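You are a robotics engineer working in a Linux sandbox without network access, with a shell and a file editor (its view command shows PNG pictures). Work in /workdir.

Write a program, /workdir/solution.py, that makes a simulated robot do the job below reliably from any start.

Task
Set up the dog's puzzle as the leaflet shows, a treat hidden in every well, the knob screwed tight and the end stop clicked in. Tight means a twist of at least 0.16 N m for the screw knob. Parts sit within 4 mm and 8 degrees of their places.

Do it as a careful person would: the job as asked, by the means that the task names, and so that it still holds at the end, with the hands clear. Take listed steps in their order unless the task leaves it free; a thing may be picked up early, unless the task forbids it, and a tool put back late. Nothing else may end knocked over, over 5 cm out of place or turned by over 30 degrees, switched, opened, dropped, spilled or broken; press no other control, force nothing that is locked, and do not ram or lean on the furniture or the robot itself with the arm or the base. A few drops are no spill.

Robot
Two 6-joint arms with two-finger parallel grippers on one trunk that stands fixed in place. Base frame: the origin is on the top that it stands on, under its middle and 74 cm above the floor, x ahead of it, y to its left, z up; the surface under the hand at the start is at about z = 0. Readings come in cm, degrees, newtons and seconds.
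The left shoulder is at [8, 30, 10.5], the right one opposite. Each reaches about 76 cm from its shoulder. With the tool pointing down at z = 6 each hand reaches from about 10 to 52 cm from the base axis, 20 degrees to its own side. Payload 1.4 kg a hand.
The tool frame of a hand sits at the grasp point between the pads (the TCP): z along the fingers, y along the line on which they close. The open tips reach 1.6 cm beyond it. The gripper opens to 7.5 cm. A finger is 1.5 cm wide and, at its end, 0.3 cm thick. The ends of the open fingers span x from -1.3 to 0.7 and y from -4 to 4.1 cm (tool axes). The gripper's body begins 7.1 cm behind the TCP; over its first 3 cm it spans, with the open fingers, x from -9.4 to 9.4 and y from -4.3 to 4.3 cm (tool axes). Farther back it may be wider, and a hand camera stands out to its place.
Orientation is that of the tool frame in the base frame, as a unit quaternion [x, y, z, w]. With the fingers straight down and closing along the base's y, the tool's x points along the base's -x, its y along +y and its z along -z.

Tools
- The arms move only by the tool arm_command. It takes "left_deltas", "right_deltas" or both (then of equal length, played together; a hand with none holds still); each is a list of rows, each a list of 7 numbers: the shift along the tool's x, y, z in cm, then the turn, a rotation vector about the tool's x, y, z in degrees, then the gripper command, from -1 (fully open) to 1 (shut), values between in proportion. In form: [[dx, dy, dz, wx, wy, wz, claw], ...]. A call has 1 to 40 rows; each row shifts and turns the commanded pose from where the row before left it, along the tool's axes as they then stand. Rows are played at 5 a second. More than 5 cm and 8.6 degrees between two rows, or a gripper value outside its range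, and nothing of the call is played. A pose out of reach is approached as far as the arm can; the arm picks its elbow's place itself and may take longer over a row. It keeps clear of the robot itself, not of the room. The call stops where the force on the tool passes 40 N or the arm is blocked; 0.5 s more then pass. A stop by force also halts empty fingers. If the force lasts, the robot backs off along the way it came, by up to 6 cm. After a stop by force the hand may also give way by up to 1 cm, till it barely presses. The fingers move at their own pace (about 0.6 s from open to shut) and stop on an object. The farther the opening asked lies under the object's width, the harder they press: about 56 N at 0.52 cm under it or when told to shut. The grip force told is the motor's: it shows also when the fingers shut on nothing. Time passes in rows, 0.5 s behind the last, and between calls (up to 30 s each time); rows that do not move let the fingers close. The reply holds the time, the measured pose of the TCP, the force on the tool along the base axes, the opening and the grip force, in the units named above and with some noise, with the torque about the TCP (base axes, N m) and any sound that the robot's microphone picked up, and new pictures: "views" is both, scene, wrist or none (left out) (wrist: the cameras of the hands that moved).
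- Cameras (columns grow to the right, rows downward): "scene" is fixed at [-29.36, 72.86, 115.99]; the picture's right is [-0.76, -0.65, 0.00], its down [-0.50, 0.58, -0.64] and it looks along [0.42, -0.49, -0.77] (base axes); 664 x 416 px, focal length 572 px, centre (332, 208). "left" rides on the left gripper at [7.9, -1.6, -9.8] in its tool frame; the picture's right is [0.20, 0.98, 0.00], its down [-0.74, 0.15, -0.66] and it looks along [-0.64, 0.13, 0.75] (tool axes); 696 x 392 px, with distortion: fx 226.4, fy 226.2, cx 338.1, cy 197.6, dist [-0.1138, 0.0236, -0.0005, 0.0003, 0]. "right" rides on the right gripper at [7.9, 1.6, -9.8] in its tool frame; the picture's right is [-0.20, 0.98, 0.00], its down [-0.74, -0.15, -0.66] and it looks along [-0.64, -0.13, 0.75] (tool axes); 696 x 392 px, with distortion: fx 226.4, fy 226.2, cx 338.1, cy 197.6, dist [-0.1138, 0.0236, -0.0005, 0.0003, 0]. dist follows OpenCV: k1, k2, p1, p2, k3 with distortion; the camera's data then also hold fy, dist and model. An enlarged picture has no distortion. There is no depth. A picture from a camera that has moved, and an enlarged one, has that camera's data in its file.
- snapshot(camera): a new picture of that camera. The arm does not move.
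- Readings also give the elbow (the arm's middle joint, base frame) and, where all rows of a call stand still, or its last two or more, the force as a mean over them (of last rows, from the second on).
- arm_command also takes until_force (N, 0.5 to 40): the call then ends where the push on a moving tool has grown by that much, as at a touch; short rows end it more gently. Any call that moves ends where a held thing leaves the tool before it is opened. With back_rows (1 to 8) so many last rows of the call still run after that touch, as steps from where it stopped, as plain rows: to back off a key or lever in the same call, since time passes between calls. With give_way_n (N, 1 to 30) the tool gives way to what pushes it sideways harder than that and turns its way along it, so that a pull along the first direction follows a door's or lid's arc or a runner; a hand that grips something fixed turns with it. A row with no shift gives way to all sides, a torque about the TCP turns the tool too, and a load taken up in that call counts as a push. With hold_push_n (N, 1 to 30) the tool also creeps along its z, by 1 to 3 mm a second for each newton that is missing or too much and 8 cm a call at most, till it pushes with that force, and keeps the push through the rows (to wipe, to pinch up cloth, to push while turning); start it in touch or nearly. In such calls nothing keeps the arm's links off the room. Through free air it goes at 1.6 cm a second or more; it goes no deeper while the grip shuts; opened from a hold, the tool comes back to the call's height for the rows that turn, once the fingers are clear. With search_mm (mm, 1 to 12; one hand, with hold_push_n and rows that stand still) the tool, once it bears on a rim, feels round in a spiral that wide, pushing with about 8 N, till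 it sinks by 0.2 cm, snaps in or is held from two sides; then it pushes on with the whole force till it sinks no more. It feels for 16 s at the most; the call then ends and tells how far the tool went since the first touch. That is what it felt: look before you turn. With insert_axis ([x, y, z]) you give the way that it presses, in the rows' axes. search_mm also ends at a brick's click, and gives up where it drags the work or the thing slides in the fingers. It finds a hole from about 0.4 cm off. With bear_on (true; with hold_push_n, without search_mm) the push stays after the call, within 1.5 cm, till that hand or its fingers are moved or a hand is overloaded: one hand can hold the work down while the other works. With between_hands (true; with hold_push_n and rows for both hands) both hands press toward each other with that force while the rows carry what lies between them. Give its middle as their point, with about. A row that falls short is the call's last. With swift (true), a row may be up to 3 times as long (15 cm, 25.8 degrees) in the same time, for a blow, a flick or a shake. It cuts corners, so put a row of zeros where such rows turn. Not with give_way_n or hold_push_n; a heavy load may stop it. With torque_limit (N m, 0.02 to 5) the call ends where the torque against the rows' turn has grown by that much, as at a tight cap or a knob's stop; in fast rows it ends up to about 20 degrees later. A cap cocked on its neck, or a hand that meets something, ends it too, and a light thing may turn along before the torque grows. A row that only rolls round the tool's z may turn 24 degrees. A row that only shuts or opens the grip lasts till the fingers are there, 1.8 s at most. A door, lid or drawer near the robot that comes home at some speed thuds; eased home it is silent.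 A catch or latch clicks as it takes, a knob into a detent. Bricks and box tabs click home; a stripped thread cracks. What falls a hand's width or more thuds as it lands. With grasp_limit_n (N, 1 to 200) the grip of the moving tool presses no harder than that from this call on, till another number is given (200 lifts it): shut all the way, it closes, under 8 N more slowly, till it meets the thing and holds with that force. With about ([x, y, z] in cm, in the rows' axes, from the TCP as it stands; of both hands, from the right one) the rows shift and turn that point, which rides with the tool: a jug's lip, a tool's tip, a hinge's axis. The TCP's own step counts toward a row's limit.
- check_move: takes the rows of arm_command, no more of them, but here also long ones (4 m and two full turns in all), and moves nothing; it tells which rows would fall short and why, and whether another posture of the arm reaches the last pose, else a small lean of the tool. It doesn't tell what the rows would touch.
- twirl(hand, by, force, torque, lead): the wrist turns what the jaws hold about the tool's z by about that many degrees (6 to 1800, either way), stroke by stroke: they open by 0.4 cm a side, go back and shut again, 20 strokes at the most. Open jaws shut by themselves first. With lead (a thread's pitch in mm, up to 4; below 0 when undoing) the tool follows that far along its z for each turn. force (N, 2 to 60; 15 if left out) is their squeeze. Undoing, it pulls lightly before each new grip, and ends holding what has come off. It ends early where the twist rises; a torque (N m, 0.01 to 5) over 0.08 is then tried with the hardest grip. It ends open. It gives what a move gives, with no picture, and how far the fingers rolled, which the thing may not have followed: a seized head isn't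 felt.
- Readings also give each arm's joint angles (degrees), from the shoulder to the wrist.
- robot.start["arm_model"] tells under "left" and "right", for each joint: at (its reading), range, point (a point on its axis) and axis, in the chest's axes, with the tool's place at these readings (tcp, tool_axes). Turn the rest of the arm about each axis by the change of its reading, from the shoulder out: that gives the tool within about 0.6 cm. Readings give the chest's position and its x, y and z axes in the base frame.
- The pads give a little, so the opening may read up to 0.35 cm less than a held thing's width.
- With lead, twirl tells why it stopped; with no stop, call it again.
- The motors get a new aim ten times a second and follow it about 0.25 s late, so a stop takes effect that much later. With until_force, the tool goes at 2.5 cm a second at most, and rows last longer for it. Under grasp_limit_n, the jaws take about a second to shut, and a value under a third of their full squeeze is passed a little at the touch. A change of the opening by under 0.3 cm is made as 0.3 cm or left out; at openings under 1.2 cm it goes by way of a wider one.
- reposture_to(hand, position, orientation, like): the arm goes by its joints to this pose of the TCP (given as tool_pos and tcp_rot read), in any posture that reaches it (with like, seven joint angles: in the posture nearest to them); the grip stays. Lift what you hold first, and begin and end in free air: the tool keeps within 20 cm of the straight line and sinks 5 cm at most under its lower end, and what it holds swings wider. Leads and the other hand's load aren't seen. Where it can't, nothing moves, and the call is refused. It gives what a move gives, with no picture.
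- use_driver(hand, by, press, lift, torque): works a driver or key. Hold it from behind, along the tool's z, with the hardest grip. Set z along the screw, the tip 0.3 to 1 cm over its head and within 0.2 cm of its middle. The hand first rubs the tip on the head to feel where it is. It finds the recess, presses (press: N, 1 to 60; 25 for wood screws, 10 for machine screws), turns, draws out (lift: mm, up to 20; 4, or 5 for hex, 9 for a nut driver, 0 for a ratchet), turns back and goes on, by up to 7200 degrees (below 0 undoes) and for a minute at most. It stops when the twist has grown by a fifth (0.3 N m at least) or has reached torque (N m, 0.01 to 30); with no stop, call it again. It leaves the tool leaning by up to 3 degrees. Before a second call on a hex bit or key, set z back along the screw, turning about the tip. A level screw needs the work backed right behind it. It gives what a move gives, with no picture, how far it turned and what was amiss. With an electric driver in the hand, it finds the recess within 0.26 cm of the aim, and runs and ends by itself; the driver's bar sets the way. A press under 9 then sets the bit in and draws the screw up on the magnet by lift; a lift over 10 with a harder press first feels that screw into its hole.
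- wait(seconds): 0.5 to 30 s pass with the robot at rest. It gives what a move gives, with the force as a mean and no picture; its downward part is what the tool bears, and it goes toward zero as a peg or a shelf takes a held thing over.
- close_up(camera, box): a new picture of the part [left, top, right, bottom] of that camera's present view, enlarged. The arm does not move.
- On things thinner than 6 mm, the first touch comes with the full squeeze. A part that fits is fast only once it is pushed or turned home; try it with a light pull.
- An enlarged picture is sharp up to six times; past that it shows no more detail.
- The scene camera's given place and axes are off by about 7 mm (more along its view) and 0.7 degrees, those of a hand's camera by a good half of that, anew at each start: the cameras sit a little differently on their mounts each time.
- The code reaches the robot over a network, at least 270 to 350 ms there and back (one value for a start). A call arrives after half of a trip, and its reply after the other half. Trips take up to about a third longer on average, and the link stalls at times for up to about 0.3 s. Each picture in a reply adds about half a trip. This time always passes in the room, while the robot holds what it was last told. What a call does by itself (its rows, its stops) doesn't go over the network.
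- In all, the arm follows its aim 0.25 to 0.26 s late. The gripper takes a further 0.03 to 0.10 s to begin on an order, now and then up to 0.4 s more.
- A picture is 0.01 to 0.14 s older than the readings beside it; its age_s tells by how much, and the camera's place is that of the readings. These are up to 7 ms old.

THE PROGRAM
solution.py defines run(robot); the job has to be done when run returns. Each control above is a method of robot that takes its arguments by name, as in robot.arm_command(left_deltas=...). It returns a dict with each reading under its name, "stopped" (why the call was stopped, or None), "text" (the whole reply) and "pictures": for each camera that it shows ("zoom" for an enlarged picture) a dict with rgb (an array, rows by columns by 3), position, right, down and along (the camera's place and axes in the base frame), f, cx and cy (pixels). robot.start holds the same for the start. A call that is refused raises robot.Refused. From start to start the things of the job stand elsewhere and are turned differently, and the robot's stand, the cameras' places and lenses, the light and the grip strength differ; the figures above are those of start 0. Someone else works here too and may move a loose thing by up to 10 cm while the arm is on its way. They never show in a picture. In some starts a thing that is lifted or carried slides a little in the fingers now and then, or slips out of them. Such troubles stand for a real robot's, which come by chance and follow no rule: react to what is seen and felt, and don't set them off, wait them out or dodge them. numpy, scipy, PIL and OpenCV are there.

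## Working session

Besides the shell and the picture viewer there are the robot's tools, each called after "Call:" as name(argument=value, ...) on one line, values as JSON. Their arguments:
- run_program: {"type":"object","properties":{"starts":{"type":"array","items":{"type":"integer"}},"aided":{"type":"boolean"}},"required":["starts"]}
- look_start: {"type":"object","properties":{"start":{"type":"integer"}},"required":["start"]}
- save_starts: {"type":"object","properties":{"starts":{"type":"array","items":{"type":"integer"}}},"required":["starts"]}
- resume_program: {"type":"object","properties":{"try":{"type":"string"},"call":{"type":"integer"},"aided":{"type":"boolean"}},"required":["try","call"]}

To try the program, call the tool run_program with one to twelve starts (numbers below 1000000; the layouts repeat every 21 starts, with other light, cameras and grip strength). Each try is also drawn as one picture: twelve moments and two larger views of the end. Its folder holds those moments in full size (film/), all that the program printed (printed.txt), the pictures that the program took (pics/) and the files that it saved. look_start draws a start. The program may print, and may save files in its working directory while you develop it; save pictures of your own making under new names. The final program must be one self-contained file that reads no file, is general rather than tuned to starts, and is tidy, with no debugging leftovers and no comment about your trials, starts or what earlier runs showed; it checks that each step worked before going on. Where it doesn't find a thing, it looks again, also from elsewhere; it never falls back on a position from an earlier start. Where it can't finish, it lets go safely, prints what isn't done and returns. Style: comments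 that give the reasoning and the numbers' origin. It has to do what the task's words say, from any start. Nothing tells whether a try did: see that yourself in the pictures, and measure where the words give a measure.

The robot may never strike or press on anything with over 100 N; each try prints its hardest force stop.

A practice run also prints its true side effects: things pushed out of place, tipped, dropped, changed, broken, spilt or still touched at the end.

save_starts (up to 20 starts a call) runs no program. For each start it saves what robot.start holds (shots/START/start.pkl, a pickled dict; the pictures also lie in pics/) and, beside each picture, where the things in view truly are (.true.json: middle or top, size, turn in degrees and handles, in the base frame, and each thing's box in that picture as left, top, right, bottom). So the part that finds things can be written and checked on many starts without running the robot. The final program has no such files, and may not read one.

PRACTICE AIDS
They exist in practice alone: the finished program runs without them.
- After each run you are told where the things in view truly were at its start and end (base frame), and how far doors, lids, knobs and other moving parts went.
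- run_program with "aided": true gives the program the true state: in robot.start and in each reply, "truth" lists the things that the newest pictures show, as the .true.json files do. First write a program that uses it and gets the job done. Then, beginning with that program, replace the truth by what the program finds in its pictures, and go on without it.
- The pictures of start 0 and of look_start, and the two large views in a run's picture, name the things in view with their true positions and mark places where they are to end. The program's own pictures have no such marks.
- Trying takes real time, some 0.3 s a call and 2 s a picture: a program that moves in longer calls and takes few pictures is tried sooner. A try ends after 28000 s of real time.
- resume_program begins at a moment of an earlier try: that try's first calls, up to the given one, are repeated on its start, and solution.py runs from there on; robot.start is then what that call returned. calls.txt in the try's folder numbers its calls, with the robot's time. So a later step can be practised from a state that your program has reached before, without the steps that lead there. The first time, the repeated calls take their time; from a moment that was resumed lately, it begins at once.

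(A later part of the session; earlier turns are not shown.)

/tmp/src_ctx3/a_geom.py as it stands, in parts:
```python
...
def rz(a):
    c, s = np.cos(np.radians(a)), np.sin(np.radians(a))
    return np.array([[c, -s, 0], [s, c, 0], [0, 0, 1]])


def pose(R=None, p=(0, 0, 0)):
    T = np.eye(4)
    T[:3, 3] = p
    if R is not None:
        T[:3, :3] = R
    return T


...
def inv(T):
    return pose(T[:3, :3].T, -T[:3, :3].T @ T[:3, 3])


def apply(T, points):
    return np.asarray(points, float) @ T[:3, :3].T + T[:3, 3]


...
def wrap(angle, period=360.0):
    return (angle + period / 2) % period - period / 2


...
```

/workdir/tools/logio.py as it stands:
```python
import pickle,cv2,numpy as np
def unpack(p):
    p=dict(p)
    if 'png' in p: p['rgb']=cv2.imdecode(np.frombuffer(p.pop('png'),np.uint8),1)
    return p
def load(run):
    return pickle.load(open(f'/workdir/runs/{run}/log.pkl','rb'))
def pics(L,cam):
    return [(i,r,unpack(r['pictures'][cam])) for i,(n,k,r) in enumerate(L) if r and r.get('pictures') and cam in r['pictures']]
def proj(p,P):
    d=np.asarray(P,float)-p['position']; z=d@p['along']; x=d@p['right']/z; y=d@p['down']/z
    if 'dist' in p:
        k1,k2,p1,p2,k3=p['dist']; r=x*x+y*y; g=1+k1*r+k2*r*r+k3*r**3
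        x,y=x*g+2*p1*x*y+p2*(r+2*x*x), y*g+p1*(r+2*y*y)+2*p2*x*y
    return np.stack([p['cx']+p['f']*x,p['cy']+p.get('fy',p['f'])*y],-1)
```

```bash
cd /workdir && ls runs && grep -v "update\|align\|see_board\|loose" runs/011_start2/dbg.txt | cut -c1-175 | sed -n 1,200p
```

```text
001_start0
003_start13
003_start17
004_start0
005_start0
005_start11
005_start13
006_start13
007_start13
008_start0
008_start13
009_start0
009_start18
009_start4
010_start0
011_start0
011_start1
011_start2
[18 61]   search_board False [0. 0. 0.]
[18 61]   search_board False [0. 0. 0.]
[18 61]   search_board True [ 27.67  25.35 -87.96]
[36 146] board [ 28.7   25.1  -90.24]
[36 146] map #1
[36 146] GOAL treat in well 1
[36 146]   plan treat [22.7 -4.5  0.4] left cost 2.0 lean 0 None
[40 163]     measure #2 treat 147/154 step [-0.01 -0.   -0.07  0.09  0.08 -1.97] z 0.33 vs truth (array([ 0.05,  0.04, -0.1 ]), 0.0, 0)
[40 163]     blend [-0.03 -0.   -0.02  0.    0.   -0.  ] surprise 0.2
[40 163]   plan treat [22.6 -4.5  0.4] left cost 1.9 lean 0 None
[43 171]     grip (0, 4) gap 1.84 force 8.4
[47 178]     measure #3 treat 74/83 step [ 0.34  0.09 -0.35 -0.03 -2.37  0.32] z 5.14 vs truth (array([ 0.13,  0.37, -0.39]), -0.0, 0)
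[47 178]     blend [ 0.14  0.03 -0.04  0.02 -0.47  0.29] surprise 12.7
[52 186]     sink to 2.60 got 2.63 off [0.02 0.06] F [ 1. -0.  2.] gap 1.85
[53 188]     sink to 1.70 got 1.72 off [-0.05 -0.  ] F [ 0. -0.  2.] gap 1.85
[53 188]     release at [-9.83  4.66  1.72] [ 0. -0.  2.]
[54 190]     grip (2.35,) gap 2.36 force 0.0
[57 191]     measure #4 treat 78/91 step [ 0.09  0.15 -0.1  -0.54  1.    0.36] z 1.15 vs truth (array([ 0.27,  0.09, -0.08]), 0.1, 0)
[57 191] GOAL red stopper
[57 191]   plan red stopper [12.  -9.7  0. ] left cost 1.0 lean 12 None
[61 204]     measure #5 red stopper 111/111 step [-0.   -0.02 -0.01 -0.35  0.07 -0.  ] z -0.01 vs truth (array([-0.  ,  0.14, -0.07]), 0, 0)
[61 204]     blend [-0.    0.01 -0.   -0.    0.    0.01] surprise 0.1
[61 204]   plan red stopper [11.6 -9.6 -0. ] left cost 0.6 lean 12 None
[64 212]     grip (0, 35) gap 2.25 force 34.4
[68 218]     measure #6 red stopper 80/92 step [ 0.02 -0.02 -0.01  0.06  0.05 -0.05] z 4.82 vs truth (array([ 0.15,  0.13, -0.04]), 0, 0)
[68 218]     blend [ 0.01 -0.01  0.    0.   -0.03 -0.  ] surprise 0.2
[73 227]     sink to 2.60 got 3.25 off [ 0.27 -0.1 ] F [ 2. -0.  6.] gap 2.25
[74 244]     SAID {'the left tool went since the first touch': [0.0, -0.02, -0.12]} 
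[74 244]     press (6,) {'search_mm': 4} foot [3.12 5.46 3.12] [-2.  0.  9.]
[77 246]     measure #7 red stopper 77/91 step [ 0.02 -0.25  0.05 -4.15 -0.11  0.01] z 3.80 vs truth (array([ 0.19,  0.08, -0.06]), 0, 5)
[77 246]     blend [ 0.01 -0.22  0.08 -0.93 -0.03 -0.  ] surprise 16.4
[77 246]     blend [ 0.01 -0.24  0.05 -4.06 -0.07 -0.  ] surprise 0.4
[82 254]     sink to 2.60 got 3.06 off [ 0.09 -0.04] F [ 1. -0.  5.] gap 2.23
[83 271]     SAID {'the left tool went since the first touch': [0.03, 0.0, -0.52]} 
[83 271]     press (6,) {'search_mm': 4} foot [3.07 5.44 2.51] [0. 0. 8.]
[84 272]     sink to 2.60 got 2.50 off [-0.06  0.03] F [-2.  2.  8.] gap 2.23
[84 272]     release at [3.   5.26 2.5 ] [-2.  2.  8.]
[85 274]     grip (3.23,) gap 3.24 force 0.3
[88 275]     measure #8 red stopper 52/97 step [-0.2   0.77  0.94 -0.89 -0.72 -0.  ] z 3.64 vs truth (array([-0.75,  0.04,  0.88]), 0, 0)
[88 275] GOAL green stopper
[88 275]   plan green stopper [44.7  6.6  0. ] left cost 0.9 lean 12 None
[91 282]     measure #9 green stopper 110/110 step [ 0.09 -0.03 -0.09 -0.1  -0.33 -0.  ] z -0.09 vs truth (array([ 0.05,  0.02, -0.15]), 0, 0)
[91 282]     blend [-0.05  0.01 -0.02 -0.   -0.    0.02] surprise 0.4
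[91 282]   plan green stopper [44.9  6.3 -0. ] left cost 0.7 lean 12 None
[96 291]     grip (0, 35) gap 2.25 force 34.3
[100 298]     measure #10 green stopper 70/88 step [ 0.12 -0.01 -0.04 -0.2  -0.37  0.03] z 4.94 vs truth (array([ 0.18,  0.05, -0.01]), 0, 1)
[100 298]     blend [ 0.07 -0.    0.02 -0.01 -0.14  0.01] surprise 1.0
[105 306]     sink to 2.60 got 2.79 off [-0.02 -0.1 ] F [ 0. -0.  2.] gap 2.25
[106 307]     sink to 2.60 got 2.73 off [ 0.07 -0.06] F [-2.  1.  0.] gap 2.25
[106 307]     release at [9.41 5.26 2.73] [-2.  1.  0.]
[107 309]     grip (3.25,) gap 3.26 force 0.0
[110 310]     measure #11 green stopper 51/111 step [-0.77  0.09  0.83 -0.21 -1.29 -0.  ] z 3.53 vs truth (array([-0.64,  0.37,  0.77]), 0, 0)
[110 310] GOAL blue slide
[110 310]   plan blue slide [26.7 62.8 -0. ] left cost 0.8 lean 0 None
[113 318]     measure #12 blue slide 116/116 step [ 0.01 -0.01  0.02 -0.16  0.6   0.3 ] z 0.02 vs truth (array([0.32, 0.13, 0.02]), 0.3, 0)
[113 318]     measure #13 blue slide 63/118 step [-0.1  -0.8  -0.91 -0.03 -0.04  0.3 ] z -0.91 vs truth (array([ 0.64,  0.83, -0.91]), -89.7, 0)
[113 318]     blend [ 0.01 -0.    0.   -0.    0.    0.  ] surprise 0.4
[113 318]   plan blue slide [26.5 62.8  0. ] left cost 1.1 lean 0 None
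[116 324]     measure #14 blue slide 91/91 step [ 0.04 -0.04 -0.06 -0.01 -0.37 -0.1 ] z -0.05 vs truth (array([ 0.38,  0.14, -0.05]), 0.2, 0)
[116 324]     measure #15 blue slide 64/96 step [-0.44  0.02  0.39 -0.08 -0.03 -0.08] z 0.40 vs truth (array([ 0.73, -0.03,  0.4 ]), -89.8, 0)
[116 324]     blend [-0.02 -0.01 -0.01  0.   -0.    0.01] surprise 0.2
[116 324]   plan blue slide [26.6 62.8 -0. ] left cost 0.6 lean 0 None
[119 331]     grip (0, 35) gap 1.66 force 34.2
[123 340]     measure #16 blue slide 73/76 step [ 0.03  0.08 -0.15  0.52 -1.78  0.19] z 5.44 vs truth (array([ 0.14,  0.1 , -0.16]), 0.2, 0)
[123 340]     blend [-0.03  0.03 -0.03  0.16 -0.28  0.18] surprise 4.7
[127 347]     sink to 3.50 got 3.88 off [ 0.1  -0.22] F [-0.  1.  1.] gap 1.66
[130 349]     measure #17 blue slide 71/76 step [ 0.06  0.05 -0.13  0.18 -1.49 -0.01] z 5.68 vs truth (array([ 0.17,  0.06, -0.12]), -0.5, 0)
[130 349]     blend [ 0.01  0.02 -0.03  0.09 -0.26  0.  ] surprise 2.5
[135 357]     sink to 3.50 got 3.57 off [ 0.02 -0.13] F [-2. -2.  0.] gap 1.66
[136 358]     sink to 3.20 got 3.22 off [0.08 0.01] F [-1.  0.  2.] gap 1.66
[137 360]     grip (2.26,) gap 2.27 force 0.1
[138 362]     grip (0, 10) gap 1.71 force 8.8
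[146 376]     release at [ 4.   -4.54  3.38] [ 2. -3.  1.]
[147 378]     grip (2.71,) gap 2.72 force 0.1
[150 379]     measure #18 blue slide 12/12 step [-0.03  0.   -0.02 -0.    0.02  0.09] z 3.28 vs truth (array([ 0.06,  0.15, -0.02]), -0.2, 0)
[150 379] GOAL orange slide
[150 379]   plan orange slide [37.8 58.7  0. ] left cost 1.1 lean 12 None
[153 386]     measure #19 orange slide 94/98 step [-0.06  0.02 -0.19  0.06  0.08  1.88] z -0.19 vs truth (array([ 0.48, -0.02, -0.19]), -0.1, 0)
[153 386]     measure #20 orange slide 83/95 step [-0.52  0.71 -1.14  0.12 -0.18  1.87] z -1.14 vs truth (array([ 1.33,  0.05, -1.14]), 89.9, 0)
[153 386]     blend [ 0.05  0.08 -0.04  0.    0.   -0.  ] surprise 1.1
[153 386]   plan orange slide [37.7 58.6 -0. ] left cost 0.7 lean 12 None
[157 394]     grip (0, 35) gap 1.67 force 33.3
[161 402]     measure #21 orange slide 74/82 step [ 0.04 -0.01 -0.04  0.63 -0.14  0.11] z 5.58 vs truth (array([ 0.17,  0.16, -0.02]), 0.1, 0)
[161 402]     blend [ 0.04  0.01 -0.02  0.1  -0.1   0.13] surprise 1.0
[166 410]     sink to 3.50 got 4.15 off [ 0.2  -0.21] F [ 1. -3.  5.] gap 1.67
[169 412]     measure #22 orange slide 75/82 step [ 0.01 -0.02 -0.01  0.3  -0.04 -0.01] z 5.59 vs truth (array([ 0.13,  0.16, -0.01]), -0.3, 1)
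[169 412]     blend [ 0.01 -0.01  0.01  0.03 -0.05  0.01] surprise 0.3
[174 420]     sink to 3.50 got 4.17 off [ 0.26 -0.34] F [-0. -1.  5.] gap 1.67
[177 422]     measure #23 orange slide 74/82 step [-0.01 -0.01 -0.02  0.22  0.06  0.  ] z 5.89 vs truth (array([ 0.14,  0.15, -0.01]), -0.4, 1)
[177 422]     blend [-0.   -0.   -0.    0.03 -0.01  0.01] surprise 0.1
[182 430]     sink to 3.50 got 3.44 off [ 0.15 -0.05] F [-2.  2. -0.] gap 1.67
[183 431]     sink to 3.20 got 3.29 off [ 0.1  -0.03] F [-2. -0.  2.] gap 1.67
[184 432]     grip (2.27,) gap 2.27 force 0.0
[185 434]     grip (0, 10) gap 1.69 force 14.2
[190 443]     release at [ 9.45 -4.46  3.37] [-1. -0. -0.]
[191 444]     grip (2.69,) gap 2.68 force 0.2
[194 446]     measure #24 orange slide 25/25 step [ 0.02 -0.11 -0.12  0.62  0.06 -0.48] z 3.18 vs truth (array([ 0.16,  0.09, -0.12]), -0.7, 0)
[194 446] GOAL end stop
[194 446]   plan end stop [29.5 51.6  0. ] left cost 1.1 lean 0 None
[197 452]     measure #25 end stop 141/141 step [ 0.02 -0.01 -0.08  0.01 -0.02 -0.  ] z -0.08 vs truth None
[197 452]     blend [-0.02 -0.02 -0.01  0.   -0.    0.  ] surprise 0.1
[197 452]   plan end stop [29.4 51.6 -0. ] left cost 0.6 lean 0 None
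[201 461]     grip (0, 45) gap 1.69 force 40.9
[205 469]     measure #26 end stop 105/117 step [ 0.05  0.07 -0.05  0.98 -1.23 -0.01] z 4.92 vs truth None
[205 469]     blend [ 0.03  0.04  0.    0.22 -0.23 -0.  ] surprise 2.2
[210 477]     sink to 2.60 got 2.77 off [-0.01 -0.08] F [-1.  0.  1.] gap 1.69
[211 478]     sink to 2.15 got 2.34 off [ 0.08 -0.01] F [ 1. -1.  4.] gap 1.69
[212 481]     SAID {'heard': 'snap'} 
[212 481]     press (30,) {'rows': 10} foot [14.28 -4.74  1.98] [ 3. -3. 22.]
[212 481]     release at [14.28 -4.74  1.98] [ 3. -3. 22.]
[213 483]     grip (2.69,) gap 2.68 force 0.0
[216 484]     measure #27 end stop 82/108 step [ 0.01  0.07 -0.04  0.92 -0.07 -0.  ] z 2.21 vs truth None
[216 484] GOAL spacer ring
[216 484]   plan spacer ring [46.1 16.5  2. ] left cost 2.2 lean 0 None
[219 492]     measure #28 spacer ring 146/164 step [-0.01  0.11  0.01 -0.02  0.08  0.  ] z 2.01 vs truth (array([ 0.16,  0.04, -0.04]), 0, 0)
[219 492]     blend [ 0. -0.  0. -0.  0.  0.] surprise 0.0
[219 492]   plan spacer ring [46.1 16.4  2. ] left cost 1.7 lean 0 None
[222 499]     grip (0, 25) gap 3.1 force 21.4
[223 501] SETBACK this grasp can't reach its place
[223 501]   recover left 3.1 spacer ring
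[226 507]     measure #29 spacer ring 75/123 step [ 0.01  0.    0.02 -0.3   0.    0.  ] z 1.72 vs truth (array([0.15, 0.18, 0.06]), 0, 1)
[226 507]     blend [ 0.01 -0.    0.01 -0.06 -0.    0.  ] surprise 0.1
[228 511]     sink to -0.10 got 0.37 off [ 0.09 -0.11] F [-1. -4.  6.] gap 3.1
[228 511]     release at [ 24.78 -17.01   0.37] [-1. -4.  6.]
[229 512]     grip (4.1,) gap 4.09 force 0.0
[230 514]   plan spacer ring [11.6  0.4  0.4] left cost 1.5 lean 0 None
[233 518]     measure #30 spacer ring 159/162 step [-0.2   0.07 -0.31 -0.16 -0.02 -0.  ] z 0.06 vs truth (array([0.09, 0.17, 0.01]), 0, 0)
[233 518]     blend [ 0.02 -0.02  0.01 -0.   -0.   -0.  ] surprise 0.1
[233 518]   plan spacer ring [11.4  0.4  0. ] left cost 1.0 lean 0 None
[236 523]     measure #31 spacer ring 168/170 step [-0.07  0.01  0.04 -0.09  0.02  0.  ] z 0.05 vs truth (array([ 0.04,  0.16, -0.  ]), 0, 0)
[236 523]     blend [ 0.02 -0.01  0.01 -0.    0.   -0.  ] surprise 0.1
[236 523]   plan spacer ring [11.4  0.4  0. ] left cost 1.0 lean 0 None
[240 531]     grip (0, 25) gap 3.1 force 21.9
[244 539]     measure #32 spacer ring 102/118 step [ 0.02 -0.01  0.08 -0.14  0.04  0.01] z 9.50 vs truth (array([0.29, 0.05, 0.05]), 0, 0)
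[244 539]     blend [ 0.04 -0.03  0.04 -0.03 -0.02  0.  ] surprise 0.7
[246 543]     sink to 7.20 got 7.18 off [-0.12  0.03] F [0. 0. 2.] gap 3.08
[251 550]     sink to 5.92 got 6.04 off [-0.  0.] F [ 0. -0.  2.] gap 3.08
[252 552]     sink to 3.20 got 3.31 off [-0.02 -0.03] F [0. 0. 2.] gap 3.08
[252 552]     release at [-9.77 -0.03  3.31] [0. 0. 2.]
[253 554]     grip (4.08,) gap 4.09 force 0.0
[256 556]     measure #33 spacer ring 109/114 step [ 0.05  0.03  0.01 -0.14 -0.19 -0.  ] z 3.31 vs truth (array([ 0.21,  0.13, -0.04]), 0, 0)
[256 556] GOAL disc
[256 556]   plan disc [11.8 57.4  0. ] left cost 2.3 lean 0 None
[259 563]     measure #34 disc 192/198 step [ 0.07  0.01  0.04 -0.07 -0.07  2.85] z 0.04 vs truth (array([0.42, 0.22, 0.04]), -0.2, 0)
[259 563]     blend [ 0.01  0.    0.01 -0.   -0.    0.  ] surprise 0.1
[259 563]   plan disc [11.8 57.3  0. ] left cost 1.9 lean 0 None
[263 571]     grip (0, 35) gap 2.83 force 36.3
[264 574]     SAID {'stopped': 'stopped in row 5 (left hand): the held thing left the tool; the commanded pose is now the measured one', 'stopped in row 5 (left hand)': 'the h
[264 574] SETBACK stopped in row 5 (left hand): the held thing left the tool; the commanded pose is now the measured one
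[264 574]   recover left 0.0 disc
[265 575]     grip (3.0,) gap 3.01 force 0.1
[266 577]   viewpoint [11.76 57.03] left
[268 580]   plan disc [11.8 56.5  0. ] left cost 2.4 lean 0 None
[271 584]     measure #35 disc 200/204 step [ 0.08  0.03  0.01 -0.13 -0.04  2.68] z 0.01 vs truth (array([0.38, 0.26, 0.01]), -0.3, 0)
[271 584]     blend [ 0.  0.  0. -0. -0.  0.] surprise 0.0
[271 584]   plan disc [11.8 57.3  0. ] left cost 2.0 lean 0 None
[274 591]     grip (0, 35) gap 2.83 force 36.0
[278 600]     measure #36 disc 164/168 step [-0.08  0.01  0.02 -0.05 -0.09  0.01] z 9.46 vs truth (array([ 0.26,  0.05, -0.04]), -0.4, 0)
[278 600]     blend [-0.07  0.01 -0.01  0.01  0.03  0.01] surprise 0.6
[283 608]     sink to 7.20 got 7.22 off [ 0.01 -0.  ] F [0. 1. 1.] gap 2.83
[286 613]     sink to 5.92 got 5.84 off [0.05 0.03] F [1. 0. 0.] gap 2.83
[287 615]     sink to 3.70 got 3.81 off [0.08 0.02] F [ 1. -0.  1.] gap 2.83
[287 615]     release at [-9.84  0.11  3.81] [ 1. -0.  1.]
[288 617]     grip (3.83,) gap 3.83 force 0.1
[291 618]     measure #37 disc 172/190 step [-0.04  0.01 -0.01  0.09 -0.13 -0.5 ] z 3.79 vs truth (array([ 0.25,  0.14, -0.01]), 0.2, 0)
[291 618] GOAL screw knob
[291 618]   plan screw knob [ 8.6 37.6  0. ] left cost inf lean 0 None
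[291 618] SETBACK no hand can take it to its place
[291 618]   recover left 3.83 None
[292 622]     grip (4.33,) gap 4.34 force 0.0
[293 623]   plan screw knob [11.2 18.4  0. ] left cost 1.6 lean 0 None
[296 631]     measure #38 screw knob 115/133 step [-0.03 -0.02 -0.04  0.09 -0.01  3.87] z -0.04 vs truth None
[296 631]     blend [-0.01  0.   -0.01  0.   -0.   -0.  ] surprise 0.0
[296 631]   plan screw knob [11.2 18.3 -0. ] left cost 1.2 lean 0 None
[300 640]     grip (0, 20) gap 3.13 force 16.3
[304 647]     measure #39 screw knob 67/70 step [ 0.05 -0.01 -0.02  0.06  0.02 -0.1 ] z 9.11 vs truth None
[304 647]     blend [ 0.03 -0.01  0.01  0.01 -0.   -0.12] surprise 0.3
[309 654]     sink to 7.20 got 7.39 off [ 0.03 -0.  ] F [ 2. -1.  2.] gap 3.13
[310 656]     sink to 7.20 got 7.39 off [ 0.02 -0.  ] F [0. 1. 2.] gap 3.13
[311 666]     stroke total 108 foot 7.36 tool [-9.84 -0.03  9.14] lag 0.7 T [-0.06, 0.19, 0.08] F [ 4.  0. -2.] gap 3.13 None
[312 667]     grip (4.05,) gap 4.03 force 0.1
[315 677]     grip (0, 15) gap 3.13 force 14.3
[317 696]     stroke total 323 foot 7.28 tool [-9.82  0.02  9.  ] lag 0.9 T [-0.13, 0.19, 0.0] F [4. 2. 1.] gap 3.13 None
[318 697]     grip (4.05,) gap 4.03 force 0.1
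[322 709]     grip (0, 15) gap 3.13 force 14.7
[324 724]     stroke total 539 foot 7.21 tool [-9.8   0.03  9.16] lag 0.3 T [-0.1, 0.2, 0.08] F [2. 0. 2.] gap 3.13 None
[325 725]     grip (4.05,) gap 4.03 force 0.0
[331 740]     grip (0, 15) gap 3.13 force 14.5
[333 756]     stroke total 754 foot 7.13 tool [-9.85  0.06  9.18] lag 0.7 T [-0.2, 0.04, 0.1] F [3. 1. 1.] gap 3.11 None
[334 758]     grip (4.05,) gap 4.01 force 0.1
[339 771]     grip (0, 15) gap 3.13 force 8.8
[341 788]     stroke total 970 foot 7.06 tool [-9.88  0.01  9.07] lag 0.4 T [0.03, 0.01, 0.1] F [ 1. -1.  1.] gap 3.11 None
[342 789]     grip (4.05,) gap 4.01 force 0.1
[346 801]     grip (0, 15) gap 3.11 force 15.3
[348 814]     stroke total 1185 foot 6.98 tool [-9.85  0.01  8.75] lag 0.8 T [-0.1, 0.13, 0.11] F [ 4.  1. -0.] gap 3.11 None
[349 815]     grip (4.05,) gap 4.01 force 0.1
[352 826]     grip (0, 15) gap 3.11 force 13.7
[354 839]     stroke total 1401 foot 6.91 tool [-9.82  0.03  8.79] lag 0.7 T [-0.09, -0.12, 0.09] F [ 2.  1. -0.] gap 3.11 None
[355 840]     grip (4.05,) gap 4.01 force 0.0
[358 851]     grip (0, 15) gap 3.11 force 15.6
```

```bash
cd /workdir && grep -v "update\|align\|see_board\|loose" runs/011_start2/dbg.txt | cut -c1-200 | sed -n '201,$p' | grep -v "grip ("; grep -h "heard\|stopped" runs/011_start*/dbg.txt | cut -c1-230 | grep SAID
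```

```text
[360 866]     stroke total 1620 foot 6.83 tool [-9.72  0.02  8.64] lag 0.9 T [-0.11, 0.07, 0.08] F [ 3.  2. -0.] gap 3.11 None
[367 893]     stroke total 1836 foot 6.76 tool [-9.87  0.02  8.64] lag 0.3 T [-0.06, 0.2, 0.1] F [3. 0. 0.] gap 3.11 None
[373 921]     stroke total 2051 foot 6.68 tool [-9.72  0.02  8.44] lag 1.0 T [-0.2, 0.1, 0.12] F [4. 1. 0.] gap 3.11 None
[378 946]     SAID {'stopped': 'stopped in row 31 (left hand): the torque grew by the amount asked; the commanded pose is now the measured one', 'stopped in row 31 (left hand)': 'the torque grew by th
[378 946]     stroke total 2168 foot 6.64 tool [-9.8   0.06  8.4 ] lag 0.2 T [-0.07, 0.03, -0.09] F [-0.  2.  0.] gap 3.11 stopped in row 31 (left hand): the torque grew by the amount asked; the comma
[383 956]     SAID {'stopped': 'stopped in row 3 (left hand): the torque grew by the amount asked; the commanded pose is now the measured one', 'stopped in row 3 (left hand)': 'the torque grew by the 
[383 956]     stroke total 2172 foot 6.64 tool [-9.67  0.05  8.34] lag 0.2 T [0.04, 0.02, -0.13] F [2. 1. 1.] gap 3.11 stopped in row 3 (left hand): the torque grew by the amount asked; the commanded 
[383 956]     release at [-9.73 -0.01  6.63] [2. 1. 1.]
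[387 959]     measure #40 screw knob 80/133 step [-0.    0.    0.03  0.18 -0.09  0.5 ] z 6.65 vs truth None
[387 959] GOAL locking peg
[387 959]   plan locking peg [43.1 39.3  0. ] left cost 1.2 lean 0 None
[390 966]     measure #41 locking peg 204/204 step [ 0.07  0.01 -0.15  0.09 -0.46 -0.  ] z -0.15 vs truth None
[390 966]     blend [-0.05 -0.01 -0.02  0.   -0.    0.03] surprise 0.8
[390 966]   plan locking peg [43.2 39.3 -0. ] left cost 0.7 lean 0 None
[399 981]     measure #42 locking peg 109/111 step [ 0.09  0.04 -0.11  0.3  -1.58  0.04] z 6.21 vs truth None
[399 981]     blend [ 0.04  0.02 -0.01  0.07 -0.33 -0.  ] surprise 2.7
[399 981]     measure #43 disc 107/137 step [-0.03  0.02 -0.03 -0.1  -0.   -0.63] z 3.77 vs truth (array([ 0.26,  0.03, -0.03]), 0.1, 0)
[399 981]     blend [-0.02  0.01  0.   -0.    0.   -0.63] surprise 0.3
[399 981]     measure #44 disc 55/80 step [-0.02  0.   -0.02 -0.   -0.06 -0.04] z 3.78 vs truth (array([ 0.25,  0.04, -0.02]), 0.1, 0)
[399 981]     blend [-0.01 -0.01 -0.    0.   -0.   -0.01] surprise 0.1
[402 986]     sink to 4.10 got 4.19 off [ 0.11 -0.04] F [ 0. -0.  2.] gap 1.66
[403 988]     sink to 3.70 got 3.79 off [ 0.13 -0.  ] F [ 0. -1.  2.] gap 1.66
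[407 994]     sink to 2.60 got 2.76 off [ 0.11 -0.01] F [-0.  0.  2.] gap 1.66
[408 995]     sink to 2.20 got 2.39 off [ 0.08 -0.03] F [ 1. -0.  1.] gap 1.66
[408 995]     release at [-5.    2.88  2.39] [ 1. -0.  1.]
[412 998]     measure #45 locking peg 129/149 step [ 0.12  0.01 -0.23 -0.06 -1.17  0.  ] z 2.07 vs truth None
[413 1005] END cpu 53
[237 562]     SAID {'stopped': 'stopped in row 5 (left hand): it sank and bears again, or is held from two sides; the commanded pose is now the measured one', 'the left tool went since the first touch': [-0.15, 0.87, -0.54], 'stop
[528 1305]     SAID {'stopped': 'stopped in row 5 (left hand): it sank and bears again, or is held from two sides; the commanded pose is now the measured one', 'the left tool went since the first touch': [-0.08, 0.05, -2.14], 'sto
[687 1802]     SAID {'stopped': 'stopped in row 3 (left hand): the torque grew by the amount asked; the commanded pose is now the measured one', 'stopped in row 3 (left hand)': 'the torque grew by the amount asked; the commanded p
[190 474]     SAID {'stopped': 'stopped in row 7 (right hand): the force on the tool passed its limit at 40 N (the readings are from after the stop); the commanded pose is now the measured one', 'stopped in row 7 (right hand)': 't
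[212 518]     SAID {'stopped': 'stopped in row 5 (right hand): the force on the tool passed its limit at 42 N (the readings are from after the stop); the commanded pose is now the measured one', 'stopped in row 5 (right hand)': 't
[240 586]     SAID {'stopped': 'stopped in row 3 (right hand): the arm was blocked; the commanded pose is now the measured one', 'stopped in row 3 (right hand)': 'the arm was blocked; the commanded pose is now the measured one'} 
[262 631]     SAID {'stopped': 'stopped in row 6 (right hand): the force on the tool passed its limit at 42 N (the readings are from after the stop); the commanded pose is now the measured one', 'stopped in row 6 (right hand)': 't
[286 677]     SAID {'stopped': 'stopped in row 6 (right hand): the force on the tool passed its limit at 42 N (the readings are from after the stop); the commanded pose is now the measured one', 'stopped in row 6 (right hand)': 't
[308 723]     SAID {'stopped': 'stopped in row 6 (right hand): the force on the tool passed its limit at 42 N (the readings are from after the stop); the commanded pose is now the measured one', 'stopped in row 6 (right hand)': 't
[332 770]     SAID {'stopped': 'stopped in row 6 (right hand): the force on the tool passed its limit at 42 N (the readings are from after the stop); the commanded pose is now the measured one', 'stopped in row 6 (right hand)': 't
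[462 1180]     SAID {'stopped': 'stopped in row 14 (left hand): the torque grew by the amount asked; the commanded pose is now the measured one', 'stopped in row 14 (left hand)': 'the torque grew by the amount asked; the commanded
[470 1191]     SAID {'stopped': 'stopped in row 3 (left hand): the torque grew by the amount asked; the commanded pose is now the measured one', 'stopped in row 3 (left hand)': 'the torque grew by the amount asked; the commanded p
[212 481]     SAID {'heard': 'snap'} 
[264 574]     SAID {'stopped': 'stopped in row 5 (left hand): the held thing left the tool; the commanded pose is now the measured one', 'stopped in row 5 (left hand)': 'the held thing left the tool; the commanded pose is now the 
[378 946]     SAID {'stopped': 'stopped in row 31 (left hand): the torque grew by the amount asked; the commanded pose is now the measured one', 'stopped in row 31 (left hand)': 'the torque grew by the amount asked; the commanded 
[383 956]     SAID {'stopped': 'stopped in row 3 (left hand): the torque grew by the amount asked; the commanded pose is now the measured one', 'stopped in row 3 (left hand)': 'the torque grew by the amount asked; the commanded po
```

```bash
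cd /workdir && for s in 0 1; do echo == $s; grep "GOAL\|SETBACK\|recover\|viewpoint\|sink to\|press\|release\|END\|Error" runs/011_start$s/dbg.txt | cut -c1-120; done
```

```text
== 0
[35 141] GOAL treat in well 1
[47 167]     sink to 2.60 got 2.65 off [ 0.06 -0.04] F [3. 4. 1.] gap 1.84
[48 169]     sink to 1.70 got 1.73 off [-0.06  0.  ] F [2. 3. 0.] gap 1.84
[48 169]     release at [-9.78  4.67  1.73] [2. 3. 0.]
[52 172] GOAL red stopper
[70 215]     sink to 2.60 got 2.77 off [0.05 0.05] F [ 3. -4.  2.] gap 2.27
[71 216]     sink to 2.60 got 2.58 off [-0.02  0.01] F [ 3. -2.  2.] gap 2.27
[71 216]     release at [2.96 5.21 2.58] [ 3. -2.  2.]
[75 219] GOAL green stopper
[89 255]     sink to 2.60 got 3.19 off [0.06 0.18] F [3. 3. 6.] gap 2.23
[90 272]     press (6,) {'search_mm': 4} foot [9.13 5.32 3.14] [-2. -1.  9.]
[98 282]     sink to 2.60 got 3.19 off [0.13 0.17] F [4. 5. 5.] gap 2.23
[99 300]     press (6,) {'search_mm': 4} foot [9.04 5.37 3.17] [-1. -1.  9.]
[107 310]     sink to 2.60 got 3.21 off [0.12 0.14] F [4. 4. 3.] gap 2.23
[108 327]     press (6,) {'search_mm': 4} foot [9.24 5.44 3.05] [-1. -0.  8.]
[109 329] SETBACK it won't go in
[109 329]   recover right 2.23 green stopper
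[114 339]     sink to -0.10 got 0.04 off [0.18 0.07] F [ 4. -1.  1.] gap 2.23
[114 339]     release at [51.29  1.29  0.04] [ 4. -1.  1.]
[131 369]     sink to 2.60 got 2.63 off [-0.   -0.16] F [2. 2. 4.] gap 2.27
[132 370]     sink to 2.60 got 2.65 off [-0.06 -0.  ] F [3. 2. 2.] gap 2.27
[132 370]     release at [9.38 5.14 2.65] [3. 2. 2.]
[136 374] GOAL blue slide
[153 413]     sink to 3.50 got 3.58 off [ 0.08 -0.19] F [ 2. -6.  2.] gap 1.67
[154 414]     sink to 3.20 got 3.58 off [ 0.13 -0.22] F [ 1. -6.  2.] gap 1.67
[159 423]     release at [12.39 -4.65  3.32] [ 2. -5.  1.]
[163 426] GOAL orange slide
[178 457]     sink to 3.50 got 3.92 off [ 0.02 -0.13] F [ 4. -8.  7.] gap 1.67
[186 467]     sink to 3.50 got 3.99 off [ 0.04 -0.02] F [ 2. -6.  3.] gap 1.67
[194 477]     sink to 3.50 got 4.08 off [-0.03 -0.08] F [ 2. -4.  3.] gap 1.67
[201 486]     sink to 3.50 got 4.03 off [ 0.02 -0.18] F [ 3. -5.  2.] gap 1.67
[209 496]     sink to 3.50 got 4.00 off [ 0.02 -0.17] F [ 3. -6.  4.] gap 1.67
[210 498] SETBACK it won't go in
[210 498]   recover left 1.67 orange slide
[211 499] SETBACK there is no way for the arm
[211 499] GOAL end stop
[227 530]     sink to 2.60 got 5.04 off [-0.18 -0.5 ] F [-4.  3. 26.] gap 1.69
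[228 547]     press (6,) {'search_mm': 4} foot [14.82 -4.81  5.52] [-2.  1. 11.]
[236 557]     sink to 2.60 got 3.72 off [-0.03  0.09] F [-1.  1. 25.] gap 1.69
[237 562]     press (6,) {'search_mm': 4} foot [13.16 -4.75  3.81] [-2.  5. 14.]
[240 563] SETBACK there is no way for the arm
[240 563]   recover left 1.69 end stop
[245 575]     sink to -0.10 got -0.01 off [-0.03 -0.08] F [ 0. -0.  1.] gap 1.69
[245 575]     release at [-26.44   8.13  -0.01] [ 0. -0.  1.]
[262 606]     sink to 2.60 got 3.91 off [-0.07  0.01] F [ 1. -2. 12.] gap 1.69
[263 623]     press (6,) {'search_mm': 4} foot [14.42 -4.91  3.89] [-1.  1.  9.]
[271 633]     sink to 2.60 got 3.82 off [ 0.16 -0.1 ] F [ 1. -1. 19.] gap 1.69
[272 650]     press (6,) {'search_mm': 4} foot [14.27 -4.47  3.93] [-0.  1. 10.]
[280 660]     sink to 2.60 got 3.78 off [ 0.03 -0.11] F [-1.  3. 15.] gap 1.69
[281 677]     press (6,) {'search_mm': 4} foot [14.36 -4.78  3.93] [-1.  2. 10.]
[282 679] SETBACK it won't go in
[282 679]   recover left 1.69 end stop
[288 691]     sink to -0.10 got -0.01 off [-0.01  0.12] F [ 0. -0.  3.] gap 1.69
[288 691]     release at [-26.79   8.07  -0.01] [ 0. -0.  3.]
[304 718]     sink to 2.60 got 3.88 off [-0.02 -0.08] F [ 1. -4. 10.] gap 1.69
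[305 735]     press (6,) {'search_mm': 4} foot [14.55 -4.83  3.82] [-1.  2.  9.]
[313 745]     sink to 2.60 got 3.83 off [ 0.28 -0.23] F [ 2. -2. 16.] gap 1.67
[314 762]     press (6,) {'search_mm': 4} foot [14.39 -4.52  3.92] [ 0.  1. 10.]
[322 773]     sink to 2.60 got 3.78 off [ 0.09 -0.11] F [ 1.  5. 14.] gap 1.67
[323 790]     press (6,) {'search_mm': 4} foot [14.32 -4.73  3.96] [ 0.  1. 10.]
[324 791] SETBACK it won't go in
[324 791]   recover left 1.67 end stop
[330 804]     sink to -0.10 got -0.01 off [0.12 0.14] F [ 3. -0.  4.] gap 1.67
[330 804]     release at [-26.81   8.21  -0.01] [ 3. -0.  4.]
[348 834]     sink to 2.60 got 3.86 off [-0.    0.03] F [ 0. -3. 11.] gap 1.69
[349 851]     press (6,) {'search_mm': 4} foot [14.45 -4.73  3.82] [-1.  1.  9.]
[357 861]     sink to 2.60 got 3.77 off [ 0.13 -0.02] F [ 0. -2. 19.] gap 1.69
[358 878]     press (6,) {'search_mm': 4} foot [14.42 -4.69  3.98] [-1.  2. 10.]
[366 888]     sink to 2.60 got 3.79 off [ 0.05 -0.06] F [-1.  1. 17.] gap 1.69
[367 905]     press (6,) {'search_mm': 4} foot [14.32 -4.73  4.01] [-1.  1. 10.]
[368 907] SETBACK it won't go in
[368 907]   recover left 1.69 end stop
[374 919]     sink to -0.10 got -0.00 off [0.04 0.01] F [-1.  0.  1.] gap 1.69
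[374 919]     release at [-26.66   8.05  -0.  ] [-1.  0.  1.]
[392 949]     sink to 2.60 got 3.88 off [-0.01 -0.03] F [ 2. -5. 10.] gap 1.69
[393 966]     press (6,) {'search_mm': 4} foot [14.56 -4.86  3.8 ] [-1.  2.  9.]
[401 977]     sink to 2.60 got 3.73 off [ 0.03 -0.14] F [-3.  5. 13.] gap 1.69
[402 994]     press (6,) {'search_mm': 4} foot [14.42 -4.65  3.95] [-1.  1. 10.]
[410 1004]     sink to 2.60 got 3.75 off [ 0.11 -0.05] F [-1.  1. 15.] gap 1.69
[411 1021]     press (6,) {'search_mm': 4} foot [14.39 -4.68  3.98] [-1.  1. 10.]
[412 1022] SETBACK it won't go in
[412 1022]   recover left 1.69 end stop
[418 1035]     sink to -0.10 got -0.03 off [-0.03  0.03] F [-0.  2.  3.] gap 1.69
[418 1035]     release at [-26.67   7.99  -0.03] [-0.  2.  3.]
[435 1063]     sink to 2.60 got 3.87 off [-0.04 -0.01] F [ 1. -5. 12.] gap 1.69
[436 1080]     press (6,) {'search_mm': 4} foot [14.38 -4.71  3.79] [-1.  1.  9.]
[444 1090]     sink to 2.60 got 3.74 off [ 0.08 -0.11] F [ 1. -2. 16.] gap 1.69
[445 1107]     press (6,) {'search_mm': 4} foot [14.41 -4.57  3.97] [-2.  1. 10.]
[453 1117]     sink to 2.60 got 3.76 off [ 0.1  -0.08] F [ 1. -2. 17.] gap 1.69
[454 1134]     press (6,) {'search_mm': 4} foot [14.38 -4.68  4.  ] [-1.  1. 10.]
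[455 1136] SETBACK it won't go in
[455 1136]   recover left 1.69 end stop
[462 1150]     sink to -0.10 got 0.15 off [0.32 0.07] F [-0.  0.  1.] gap 1.69
[462 1150]     release at [-26.69   8.36   0.15] [-0.  0.  1.]
[478 1176]     sink to 2.60 got 3.87 off [-0.08 -0.06] F [ 2. -3.  9.] gap 1.69
[479 1194]     press (6,) {'search_mm': 4} foot [14.41 -4.63  3.82] [-1.  2.  9.]
[487 1204]     sink to 2.60 got 3.72 off [ 0.03 -0.19] F [ 0. -0. 17.] gap 1.69
[488 1221]     press (6,) {'search_mm': 4} foot [14.42 -4.67  3.97] [-1.  2. 10.]
[496 1231]     sink to 2.60 got 3.77 off [ 0.04 -0.08] F [ 0. -2. 18.] gap 1.69
[497 1248]     press (6,) {'search_mm': 4} foot [14.37 -4.74  4.04] [-1.  1. 10.]
[498 1250] SETBACK it won't go in
[498 1250]   recover left 1.69 end stop
[504 1262]     sink to -0.10 got 0.09 off [-0.04  0.16] F [ 0. -1.  2.] gap 1.69
[504 1262]     release at [-26.79   8.     0.09] [ 0. -1.  2.]
[506 1265] GOAL spacer ring
[523 1295]     sink to 7.20 got 7.25 off [ 0.01 -0.05] F [ 0. -1.  2.] gap 3.1
[527 1300]     sink to 5.92 got 6.37 off [ 0.07 -0.08] F [-1.  1.  4.] gap 3.1
[528 1305]     press (6,) {'search_mm': 4} foot [-9.79 -0.04  4.25] [-2.  1.  7.]
[529 1307]     sink to 3.20 got 3.63 off [-0.02 -0.03] F [1. 0. 6.] gap 3.1
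[529 1307]     release at [-9.76 -0.04  3.63] [1. 0. 6.]
[533 1310] GOAL disc
[536 1317] SETBACK it isn't what it seemed
[536 1317]   recover left 4.81 None
[553 1355]     sink to 7.20 got 7.21 off [ 0.03 -0.05] F [ 1. -1.  2.] gap 2.93
[557 1361]     sink to 5.92 got 5.88 off [-0.04  0.06] F [ 0. -0. -0.] gap 2.93
[558 1363]     sink to 3.70 got 3.72 off [0.   0.09] F [1. 0. 2.] gap 2.93
[558 1363]     release at [-9.92 -0.02  3.72] [1. 0. 2.]
[562 1366] GOAL screw knob
[578 1411]     sink to -0.10 got -0.01 off [0.11 0.04] F [0. 0. 3.] gap 3.13
[578 1411]     release at [  3.1  -16.65  -0.01] [0. 0. 3.]
[596 1453]     sink to 7.20 got 7.57 off [ 0.05 -0.06] F [-0. -1.  2.] gap 3.13
[597 1470]     press (6,) {'search_mm': 4} foot [-9.83  0.09  7.04] [-1. -0.  9.]
[598 1472]     sink to 7.20 got 7.04 off [ 0.02 -0.06] F [ 2. -1.  9.] gap 3.13
[687 1802]     release at [-9.83  0.28  6.83] [ 1. -0.  2.]
[691 1805] GOAL locking peg
[709 1834]     sink to 4.10 got 4.20 off [-0.02 -0.04] F [ 3. -2.  0.] gap 1.67
[710 1836]     sink to 3.70 got 3.71 off [-0.06 -0.01] F [ 0. -0.  2.] gap 1.67
[712 1839]     sink to 2.60 got 2.68 off [-0.05  0.04] F [ 1. -0.  1.] gap 1.67
[713 1840]     sink to 2.20 got 2.35 off [0.03 0.07] F [-0.  0.  2.] gap 1.67
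[713 1840]     release at [-5.13  2.76  2.35] [-0.  0.  2.]
[718 1852] END cpu 80
== 1
[35 139] GOAL treat in well 1
[51 181]     sink to 2.60 got 2.87 off [0.2 0. ] F [ 0. -0.  1.] gap 1.84
[52 183]     sink to 1.70 got 1.92 off [ 0.27 -0.01] F [0. 0. 1.] gap 1.84
[52 183]     release at [-9.81  5.07  1.92] [0. 0. 1.]
[56 185] GOAL red stopper
[72 224]     sink to 2.60 got 3.20 off [0.11 0.21] F [2. 6. 2.] gap 2.24
[73 243]     press (6,) {'search_mm': 4} foot [2.4  5.49 2.95] [1. 0. 8.]
[74 244]     sink to 2.60 got 3.03 off [0.15 0.37] F [-3. -6.  8.] gap 2.24
[74 244]     release at [2.32 5.48 3.03] [-3. -6.  8.]
[78 247] GOAL green stopper
[95 289]     sink to 2.60 got 3.08 off [ 0.13 -0.21] F [1. 1. 1.] gap 2.24
[96 307]     press (6,) {'search_mm': 4} foot [9.43 5.29 2.42] [-0.  0.  8.]
[97 308]     sink to 2.60 got 2.41 off [ 0.04 -0.08] F [-2.  3.  6.] gap 2.24
[97 308]     release at [9.44 5.29 2.41] [-2.  3.  6.]
[101 311] GOAL blue slide
[117 344]     sink to 3.50 got 3.63 off [0.01 0.08] F [-1.  1.  1.] gap 1.67
[118 346]     sink to 3.20 got 3.27 off [0.03 0.13] F [-1. -1.  3.] gap 1.67
[128 362]     release at [ 3.95 -4.6   3.39] [ 1. -2.  1.]
[132 366] GOAL orange slide
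[140 383] SETBACK this grasp can't reach its place
[140 383]   recover left 1.67 orange slide
[145 391]     sink to -0.10 got -0.01 off [-0.02 -0.03] F [2. 2. 4.] gap 1.67
[145 391]     release at [-35.57   8.61  -0.01] [2. 2. 4.]
[163 421]     sink to 3.50 got 3.73 off [ 0.09 -0.12] F [-0.  0.  1.] gap 1.67
[164 422]     sink to 3.20 got 3.54 off [ 0.06 -0.14] F [0. 0. 2.] gap 1.67
[167 427]     release at [14.96 -4.72  3.54] [ 3. -4.  0.]
[171 430] GOAL end stop
[190 474] SETBACK stopped in row 7 (right hand): the force on the tool passed its limit at 40 N (the readings are from a
[190 474]   recover right 1.68 end stop
[195 484]     sink to -0.10 got 0.00 off [ 0.22 -0.06] F [1. 1. 2.] gap 1.68
[195 484]     release at [61.31 12.39  0.  ] [1. 1. 2.]
[212 518] SETBACK stopped in row 5 (right hand): the force on the tool passed its limit at 42 N (the readings are from a
[212 518]   recover right 1.68 end stop
[218 531]     sink to -0.10 got 0.04 off [ 0.26 -0.13] F [-1.  0.  1.] gap 1.68
[218 531]     release at [61.38 12.43  0.04] [-1.  0.  1.]
[233 562]     sink to 2.60 got 5.77 off [0.02 0.06] F [-2. -5. 27.] gap 1.68
[234 579]     press (6,) {'search_mm': 4} foot [14.04 -4.74  6.46] [-0. -1. 10.]
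[240 586] SETBACK stopped in row 3 (right hand): the arm was blocked; the commanded pose is now the measured one
[240 586]   recover right 1.68 end stop
[245 598]     sink to -0.10 got -0.11 off [ 0.05 -0.13] F [-2.  0.  2.] gap 1.68
[245 598]     release at [61.36 12.26 -0.11] [-2.  0.  2.]
[262 631] SETBACK stopped in row 6 (right hand): the force on the tool passed its limit at 42 N (the readings are from a
[262 631]   recover right 1.68 end stop
[268 643]     sink to -0.10 got -0.07 off [0.04 0.02] F [0. 1. 4.] gap 1.68
[268 643]     release at [61.22 12.21 -0.07] [0. 1. 4.]
[286 677] SETBACK stopped in row 6 (right hand): the force on the tool passed its limit at 42 N (the readings are from a
[286 677]   recover right 1.67 end stop
[291 688]     sink to -0.10 got -0.07 off [-0.02 -0.  ] F [0. 0. 4.] gap 1.67
[291 688]     release at [61.27 12.13 -0.07] [0. 0. 4.]
[308 723] SETBACK stopped in row 6 (right hand): the force on the tool passed its limit at 42 N (the readings are from a
[308 723]   recover right 1.68 end stop
[313 734]     sink to -0.10 got -0.05 off [-0.1   0.19] F [1. 0. 6.] gap 1.68
[313 734]     release at [61.09 12.05 -0.05] [1. 0. 6.]
[332 770] SETBACK stopped in row 6 (right hand): the force on the tool passed its limit at 42 N (the readings are from a
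[332 770]   recover right 1.68 end stop
[337 781]     sink to -0.10 got -0.06 off [0.04 0.04] F [1. 1. 4.] gap 1.68
[337 781]     release at [61.24 12.18 -0.06] [1. 1. 4.]
[339 784] GOAL spacer ring
[356 820]     sink to 7.20 got 7.22 off [0.02 0.07] F [-1. -1.  2.] gap 3.04
[358 823]     sink to 5.92 got 5.90 off [-0.01 -0.01] F [1. 0. 2.] gap 3.04
[359 826]     sink to 3.20 got 3.31 off [0.05 0.01] F [-0. -1.  4.] gap 3.04
[359 826]     release at [-9.81  0.04  3.31] [-0. -1.  4.]
[363 829] GOAL disc
[376 858]     sink to 7.20 got 7.12 off [-0.05  0.01] F [3. 1. 0.] gap 2.94
[378 861]     sink to 5.92 got 5.88 off [0.11 0.02] F [ 0. -1.  2.] gap 2.94
[379 863]     sink to 3.70 got 3.76 off [ 0.09 -0.01] F [0. 0. 2.] gap 2.94
[379 863]     release at [-9.81  0.14  3.76] [0. 0. 2.]
[383 866] GOAL screw knob
[399 897]     sink to 7.20 got 7.45 off [ 0.06 -0.03] F [1. 0. 4.] gap 3.13
[400 898]     sink to 7.20 got 7.44 off [ 0.01 -0.01] F [4. 1. 2.] gap 3.13
[470 1191]     release at [-9.81  0.01  6.38] [1. 0. 0.]
[474 1194] GOAL locking peg
[490 1224]     sink to 4.10 got 4.27 off [ 0.13 -0.04] F [-0.  0.  1.] gap 1.68
[491 1225]     sink to 3.70 got 3.82 off [ 0.04 -0.  ] F [1. 1. 2.] gap 1.68
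[496 1232]     sink to 2.60 got 2.56 off [ 0.01 -0.  ] F [0. 1. 1.] gap 1.68
[497 1234]     sink to 2.20 got 2.12 off [-0.01  0.03] F [ 1. -1.  2.] gap 1.68
[497 1234]     release at [-5.07  2.75  2.12] [ 1. -1.  2.]
[502 1245] END cpu 65
```

```bash
cd /workdir && cat > tmp/t5.py <<'E'
import sys; sys.path[:0]=['/workdir/tools']
from dev import *
run,name,a,b=sys.argv[1],sys.argv[2],int(sys.argv[3]),int(sys.argv[4])
L=[x for x in load(run) if x[0]!='note']
B=None
for i,(n,k,r) in enumerate(L[:b+1]):
    for t in r.get('truth') or []:
        if 'board' in t['name'] and 'centre' in t: B=pose(rz(t['yaw']),[*t['centre'][:2],0]); bt=t
    if i>=a:
        c=[t for t in r.get('truth') or [] if name in t['name'] and 'centre' in t]
        if i==a: print(bt, c[:1])
        arm='left' if 'left_deltas' in k else 'right' if 'right_deltas' in k else None
        print(i,n,[(apply(inv(B),t['centre']).round(2),round(wrap(t['yaw']-bt['yaw'],180),1),t['tilt']) for t in c][:1], r.get(str(arm)+'_contact_force'))
E
python3 tmp/t5.py 011_start0 "green" 82 100; sed -n '/^\[8[0-9] /p;/^\[9[0-9] /p' runs/011_start0/dbg.txt | cut -c1-170
```

```text
{'name': 'dog puzzle board', 'centre': [29.1, 3.5, 3.9], 'size': [38.0, 20.0, 7.9], 'yaw': -89.0, 'tilt': 0, 'foot_top_z': [0.0, 7.9]} [{'name': 'green stopper', 'centre': [42.9, -47.4, 2.0], 'size': [5.1, 5.1, 3.9], 'yaw': -100.0, 'tilt': 0, 'foot_top_z': [0.0, 3.9]}]
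82 arm_command [(array([51.13, 12.91,  2.  ]), -11.0, 0)] [1.3, 0.2, 1.5]
83 arm_command [(array([51.13, 13.01,  2.  ]), -12.0, 0)] [-0.9, 1.1, 1.7]
84 arm_command [(array([51.03, 12.81,  4.8 ]), -12.0, 1)] [0.4, 0.6, -1.9]
85 arm_command [(array([9.4 , 5.44, 6.7 ]), -53.0, 0)] [4.0, 3.2, 1.3]
86 snapshot [(array([9.4 , 5.44, 6.7 ]), -53.0, 0)] None
87 close_up [(array([9.4 , 5.44, 6.7 ]), -53.0, 0)] None
88 arm_command [(array([9.39, 5.24, 5.7 ]), -53.0, 0)] [7.2, 5.5, 1.5]
89 arm_command [(array([9.19, 5.34, 5.2 ]), -53.0, 1)] [2.7, 3.0, 5.7]
90 arm_command [(array([9.19, 5.34, 5.2 ]), -53.0, 1)] [-4.7, -3.0, 9.5]
91 arm_command [(array([8.61, 6.05, 5.3 ]), -53.0, 3)] [-5.3, -4.0, -0.7]
92 snapshot [(array([8.61, 6.05, 5.3 ]), -53.0, 3)] None
93 close_up [(array([8.61, 6.05, 5.3 ]), -53.0, 3)] None
94 arm_command [(array([8.8 , 5.45, 5.2 ]), -53.0, 2)] [4.1, 3.1, 4.1]
95 arm_command [(array([8.9 , 5.45, 5.2 ]), -54.0, 3)] [4.1, 3.1, 2.5]
96 arm_command [(array([9.19, 5.24, 5.3 ]), -54.0, 2)] [-1.0, -0.6, -1.3]
97 arm_command [(array([9.19, 5.24, 5.3 ]), -54.0, 2)] [-1.1, -0.2, -2.1]
98 arm_command [(array([9.19, 5.34, 5.2 ]), -54.0, 3)] [4.4, 5.1, 4.9]
99 arm_command [(array([9.09, 5.34, 5.2 ]), -54.0, 2)] [0.4, 2.6, 9.7]
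100 arm_command [(array([9.  , 5.54, 5.2 ]), -54.0, 2)] [-3.0, -2.7, -1.6]
[81 237]     align [-0.07  0.01 -0.11]
[83 240]     grip (0, 35) gap 2.23 force 32.3
[86 251]     update 355/365 surprise 2.7 [ 0.03 -0.06  0.   -0.05  0.03  0.02]
[87 251]     update 74/74 surprise 1.4 [-0.   -0.01  0.01  0.01 -0.03 -0.04]
[87 251]     measure #9 green stopper 74/89 step [ 0.   -0.02 -0.07 -0.76 -0.25 -0.04] z 4.74 vs truth (array([-0.83, -0.08, -0.02]), 0, 0)
[87 251]     blend [ 0.01  0.   -0.02 -0.13 -0.03 -0.  ] surprise 0.7
[88 253]     align [ 0.03 -0.02  0.07]
[89 255]     sink to 2.60 got 3.19 off [0.06 0.18] F [3. 3. 6.] gap 2.23
[90 272]     SAID {'the right tool went since the first touch': [0.02, 0.07, 0.0]} 
[90 272]     press (6,) {'search_mm': 4} foot [9.13 5.32 3.14] [-2. -1.  9.]
[92 274]     update 335/343 surprise 10.1 [-0.08  0.06  0.    0.03  0.13 -0.08]
[93 274]     update 74/74 surprise 1.6 [-0.01  0.    0.01  0.01  0.   -0.06]
[93 274]     measure #10 green stopper 75/89 step [-0.01 -0.18 -0.04 -3.27 -0.19 -0.02] z 3.28 vs truth (array([-0.89, -0.06, -0.08]), 0, 3)
[93 274]     blend [-0.   -0.14  0.01 -0.71 -0.01 -0.  ] surprise 9.3
[97 281]     align [-0.05 -0.   -0.3 ]
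[98 282]     sink to 2.60 got 3.19 off [0.13 0.17] F [4. 5. 5.] gap 2.23
[99 300]     SAID {'the right tool went since the first touch': [0.05, 0.07, 0.02]} 
[99 300]     press (6,) {'search_mm': 4} foot [9.04 5.37 3.17] [-1. -1.  9.]
```

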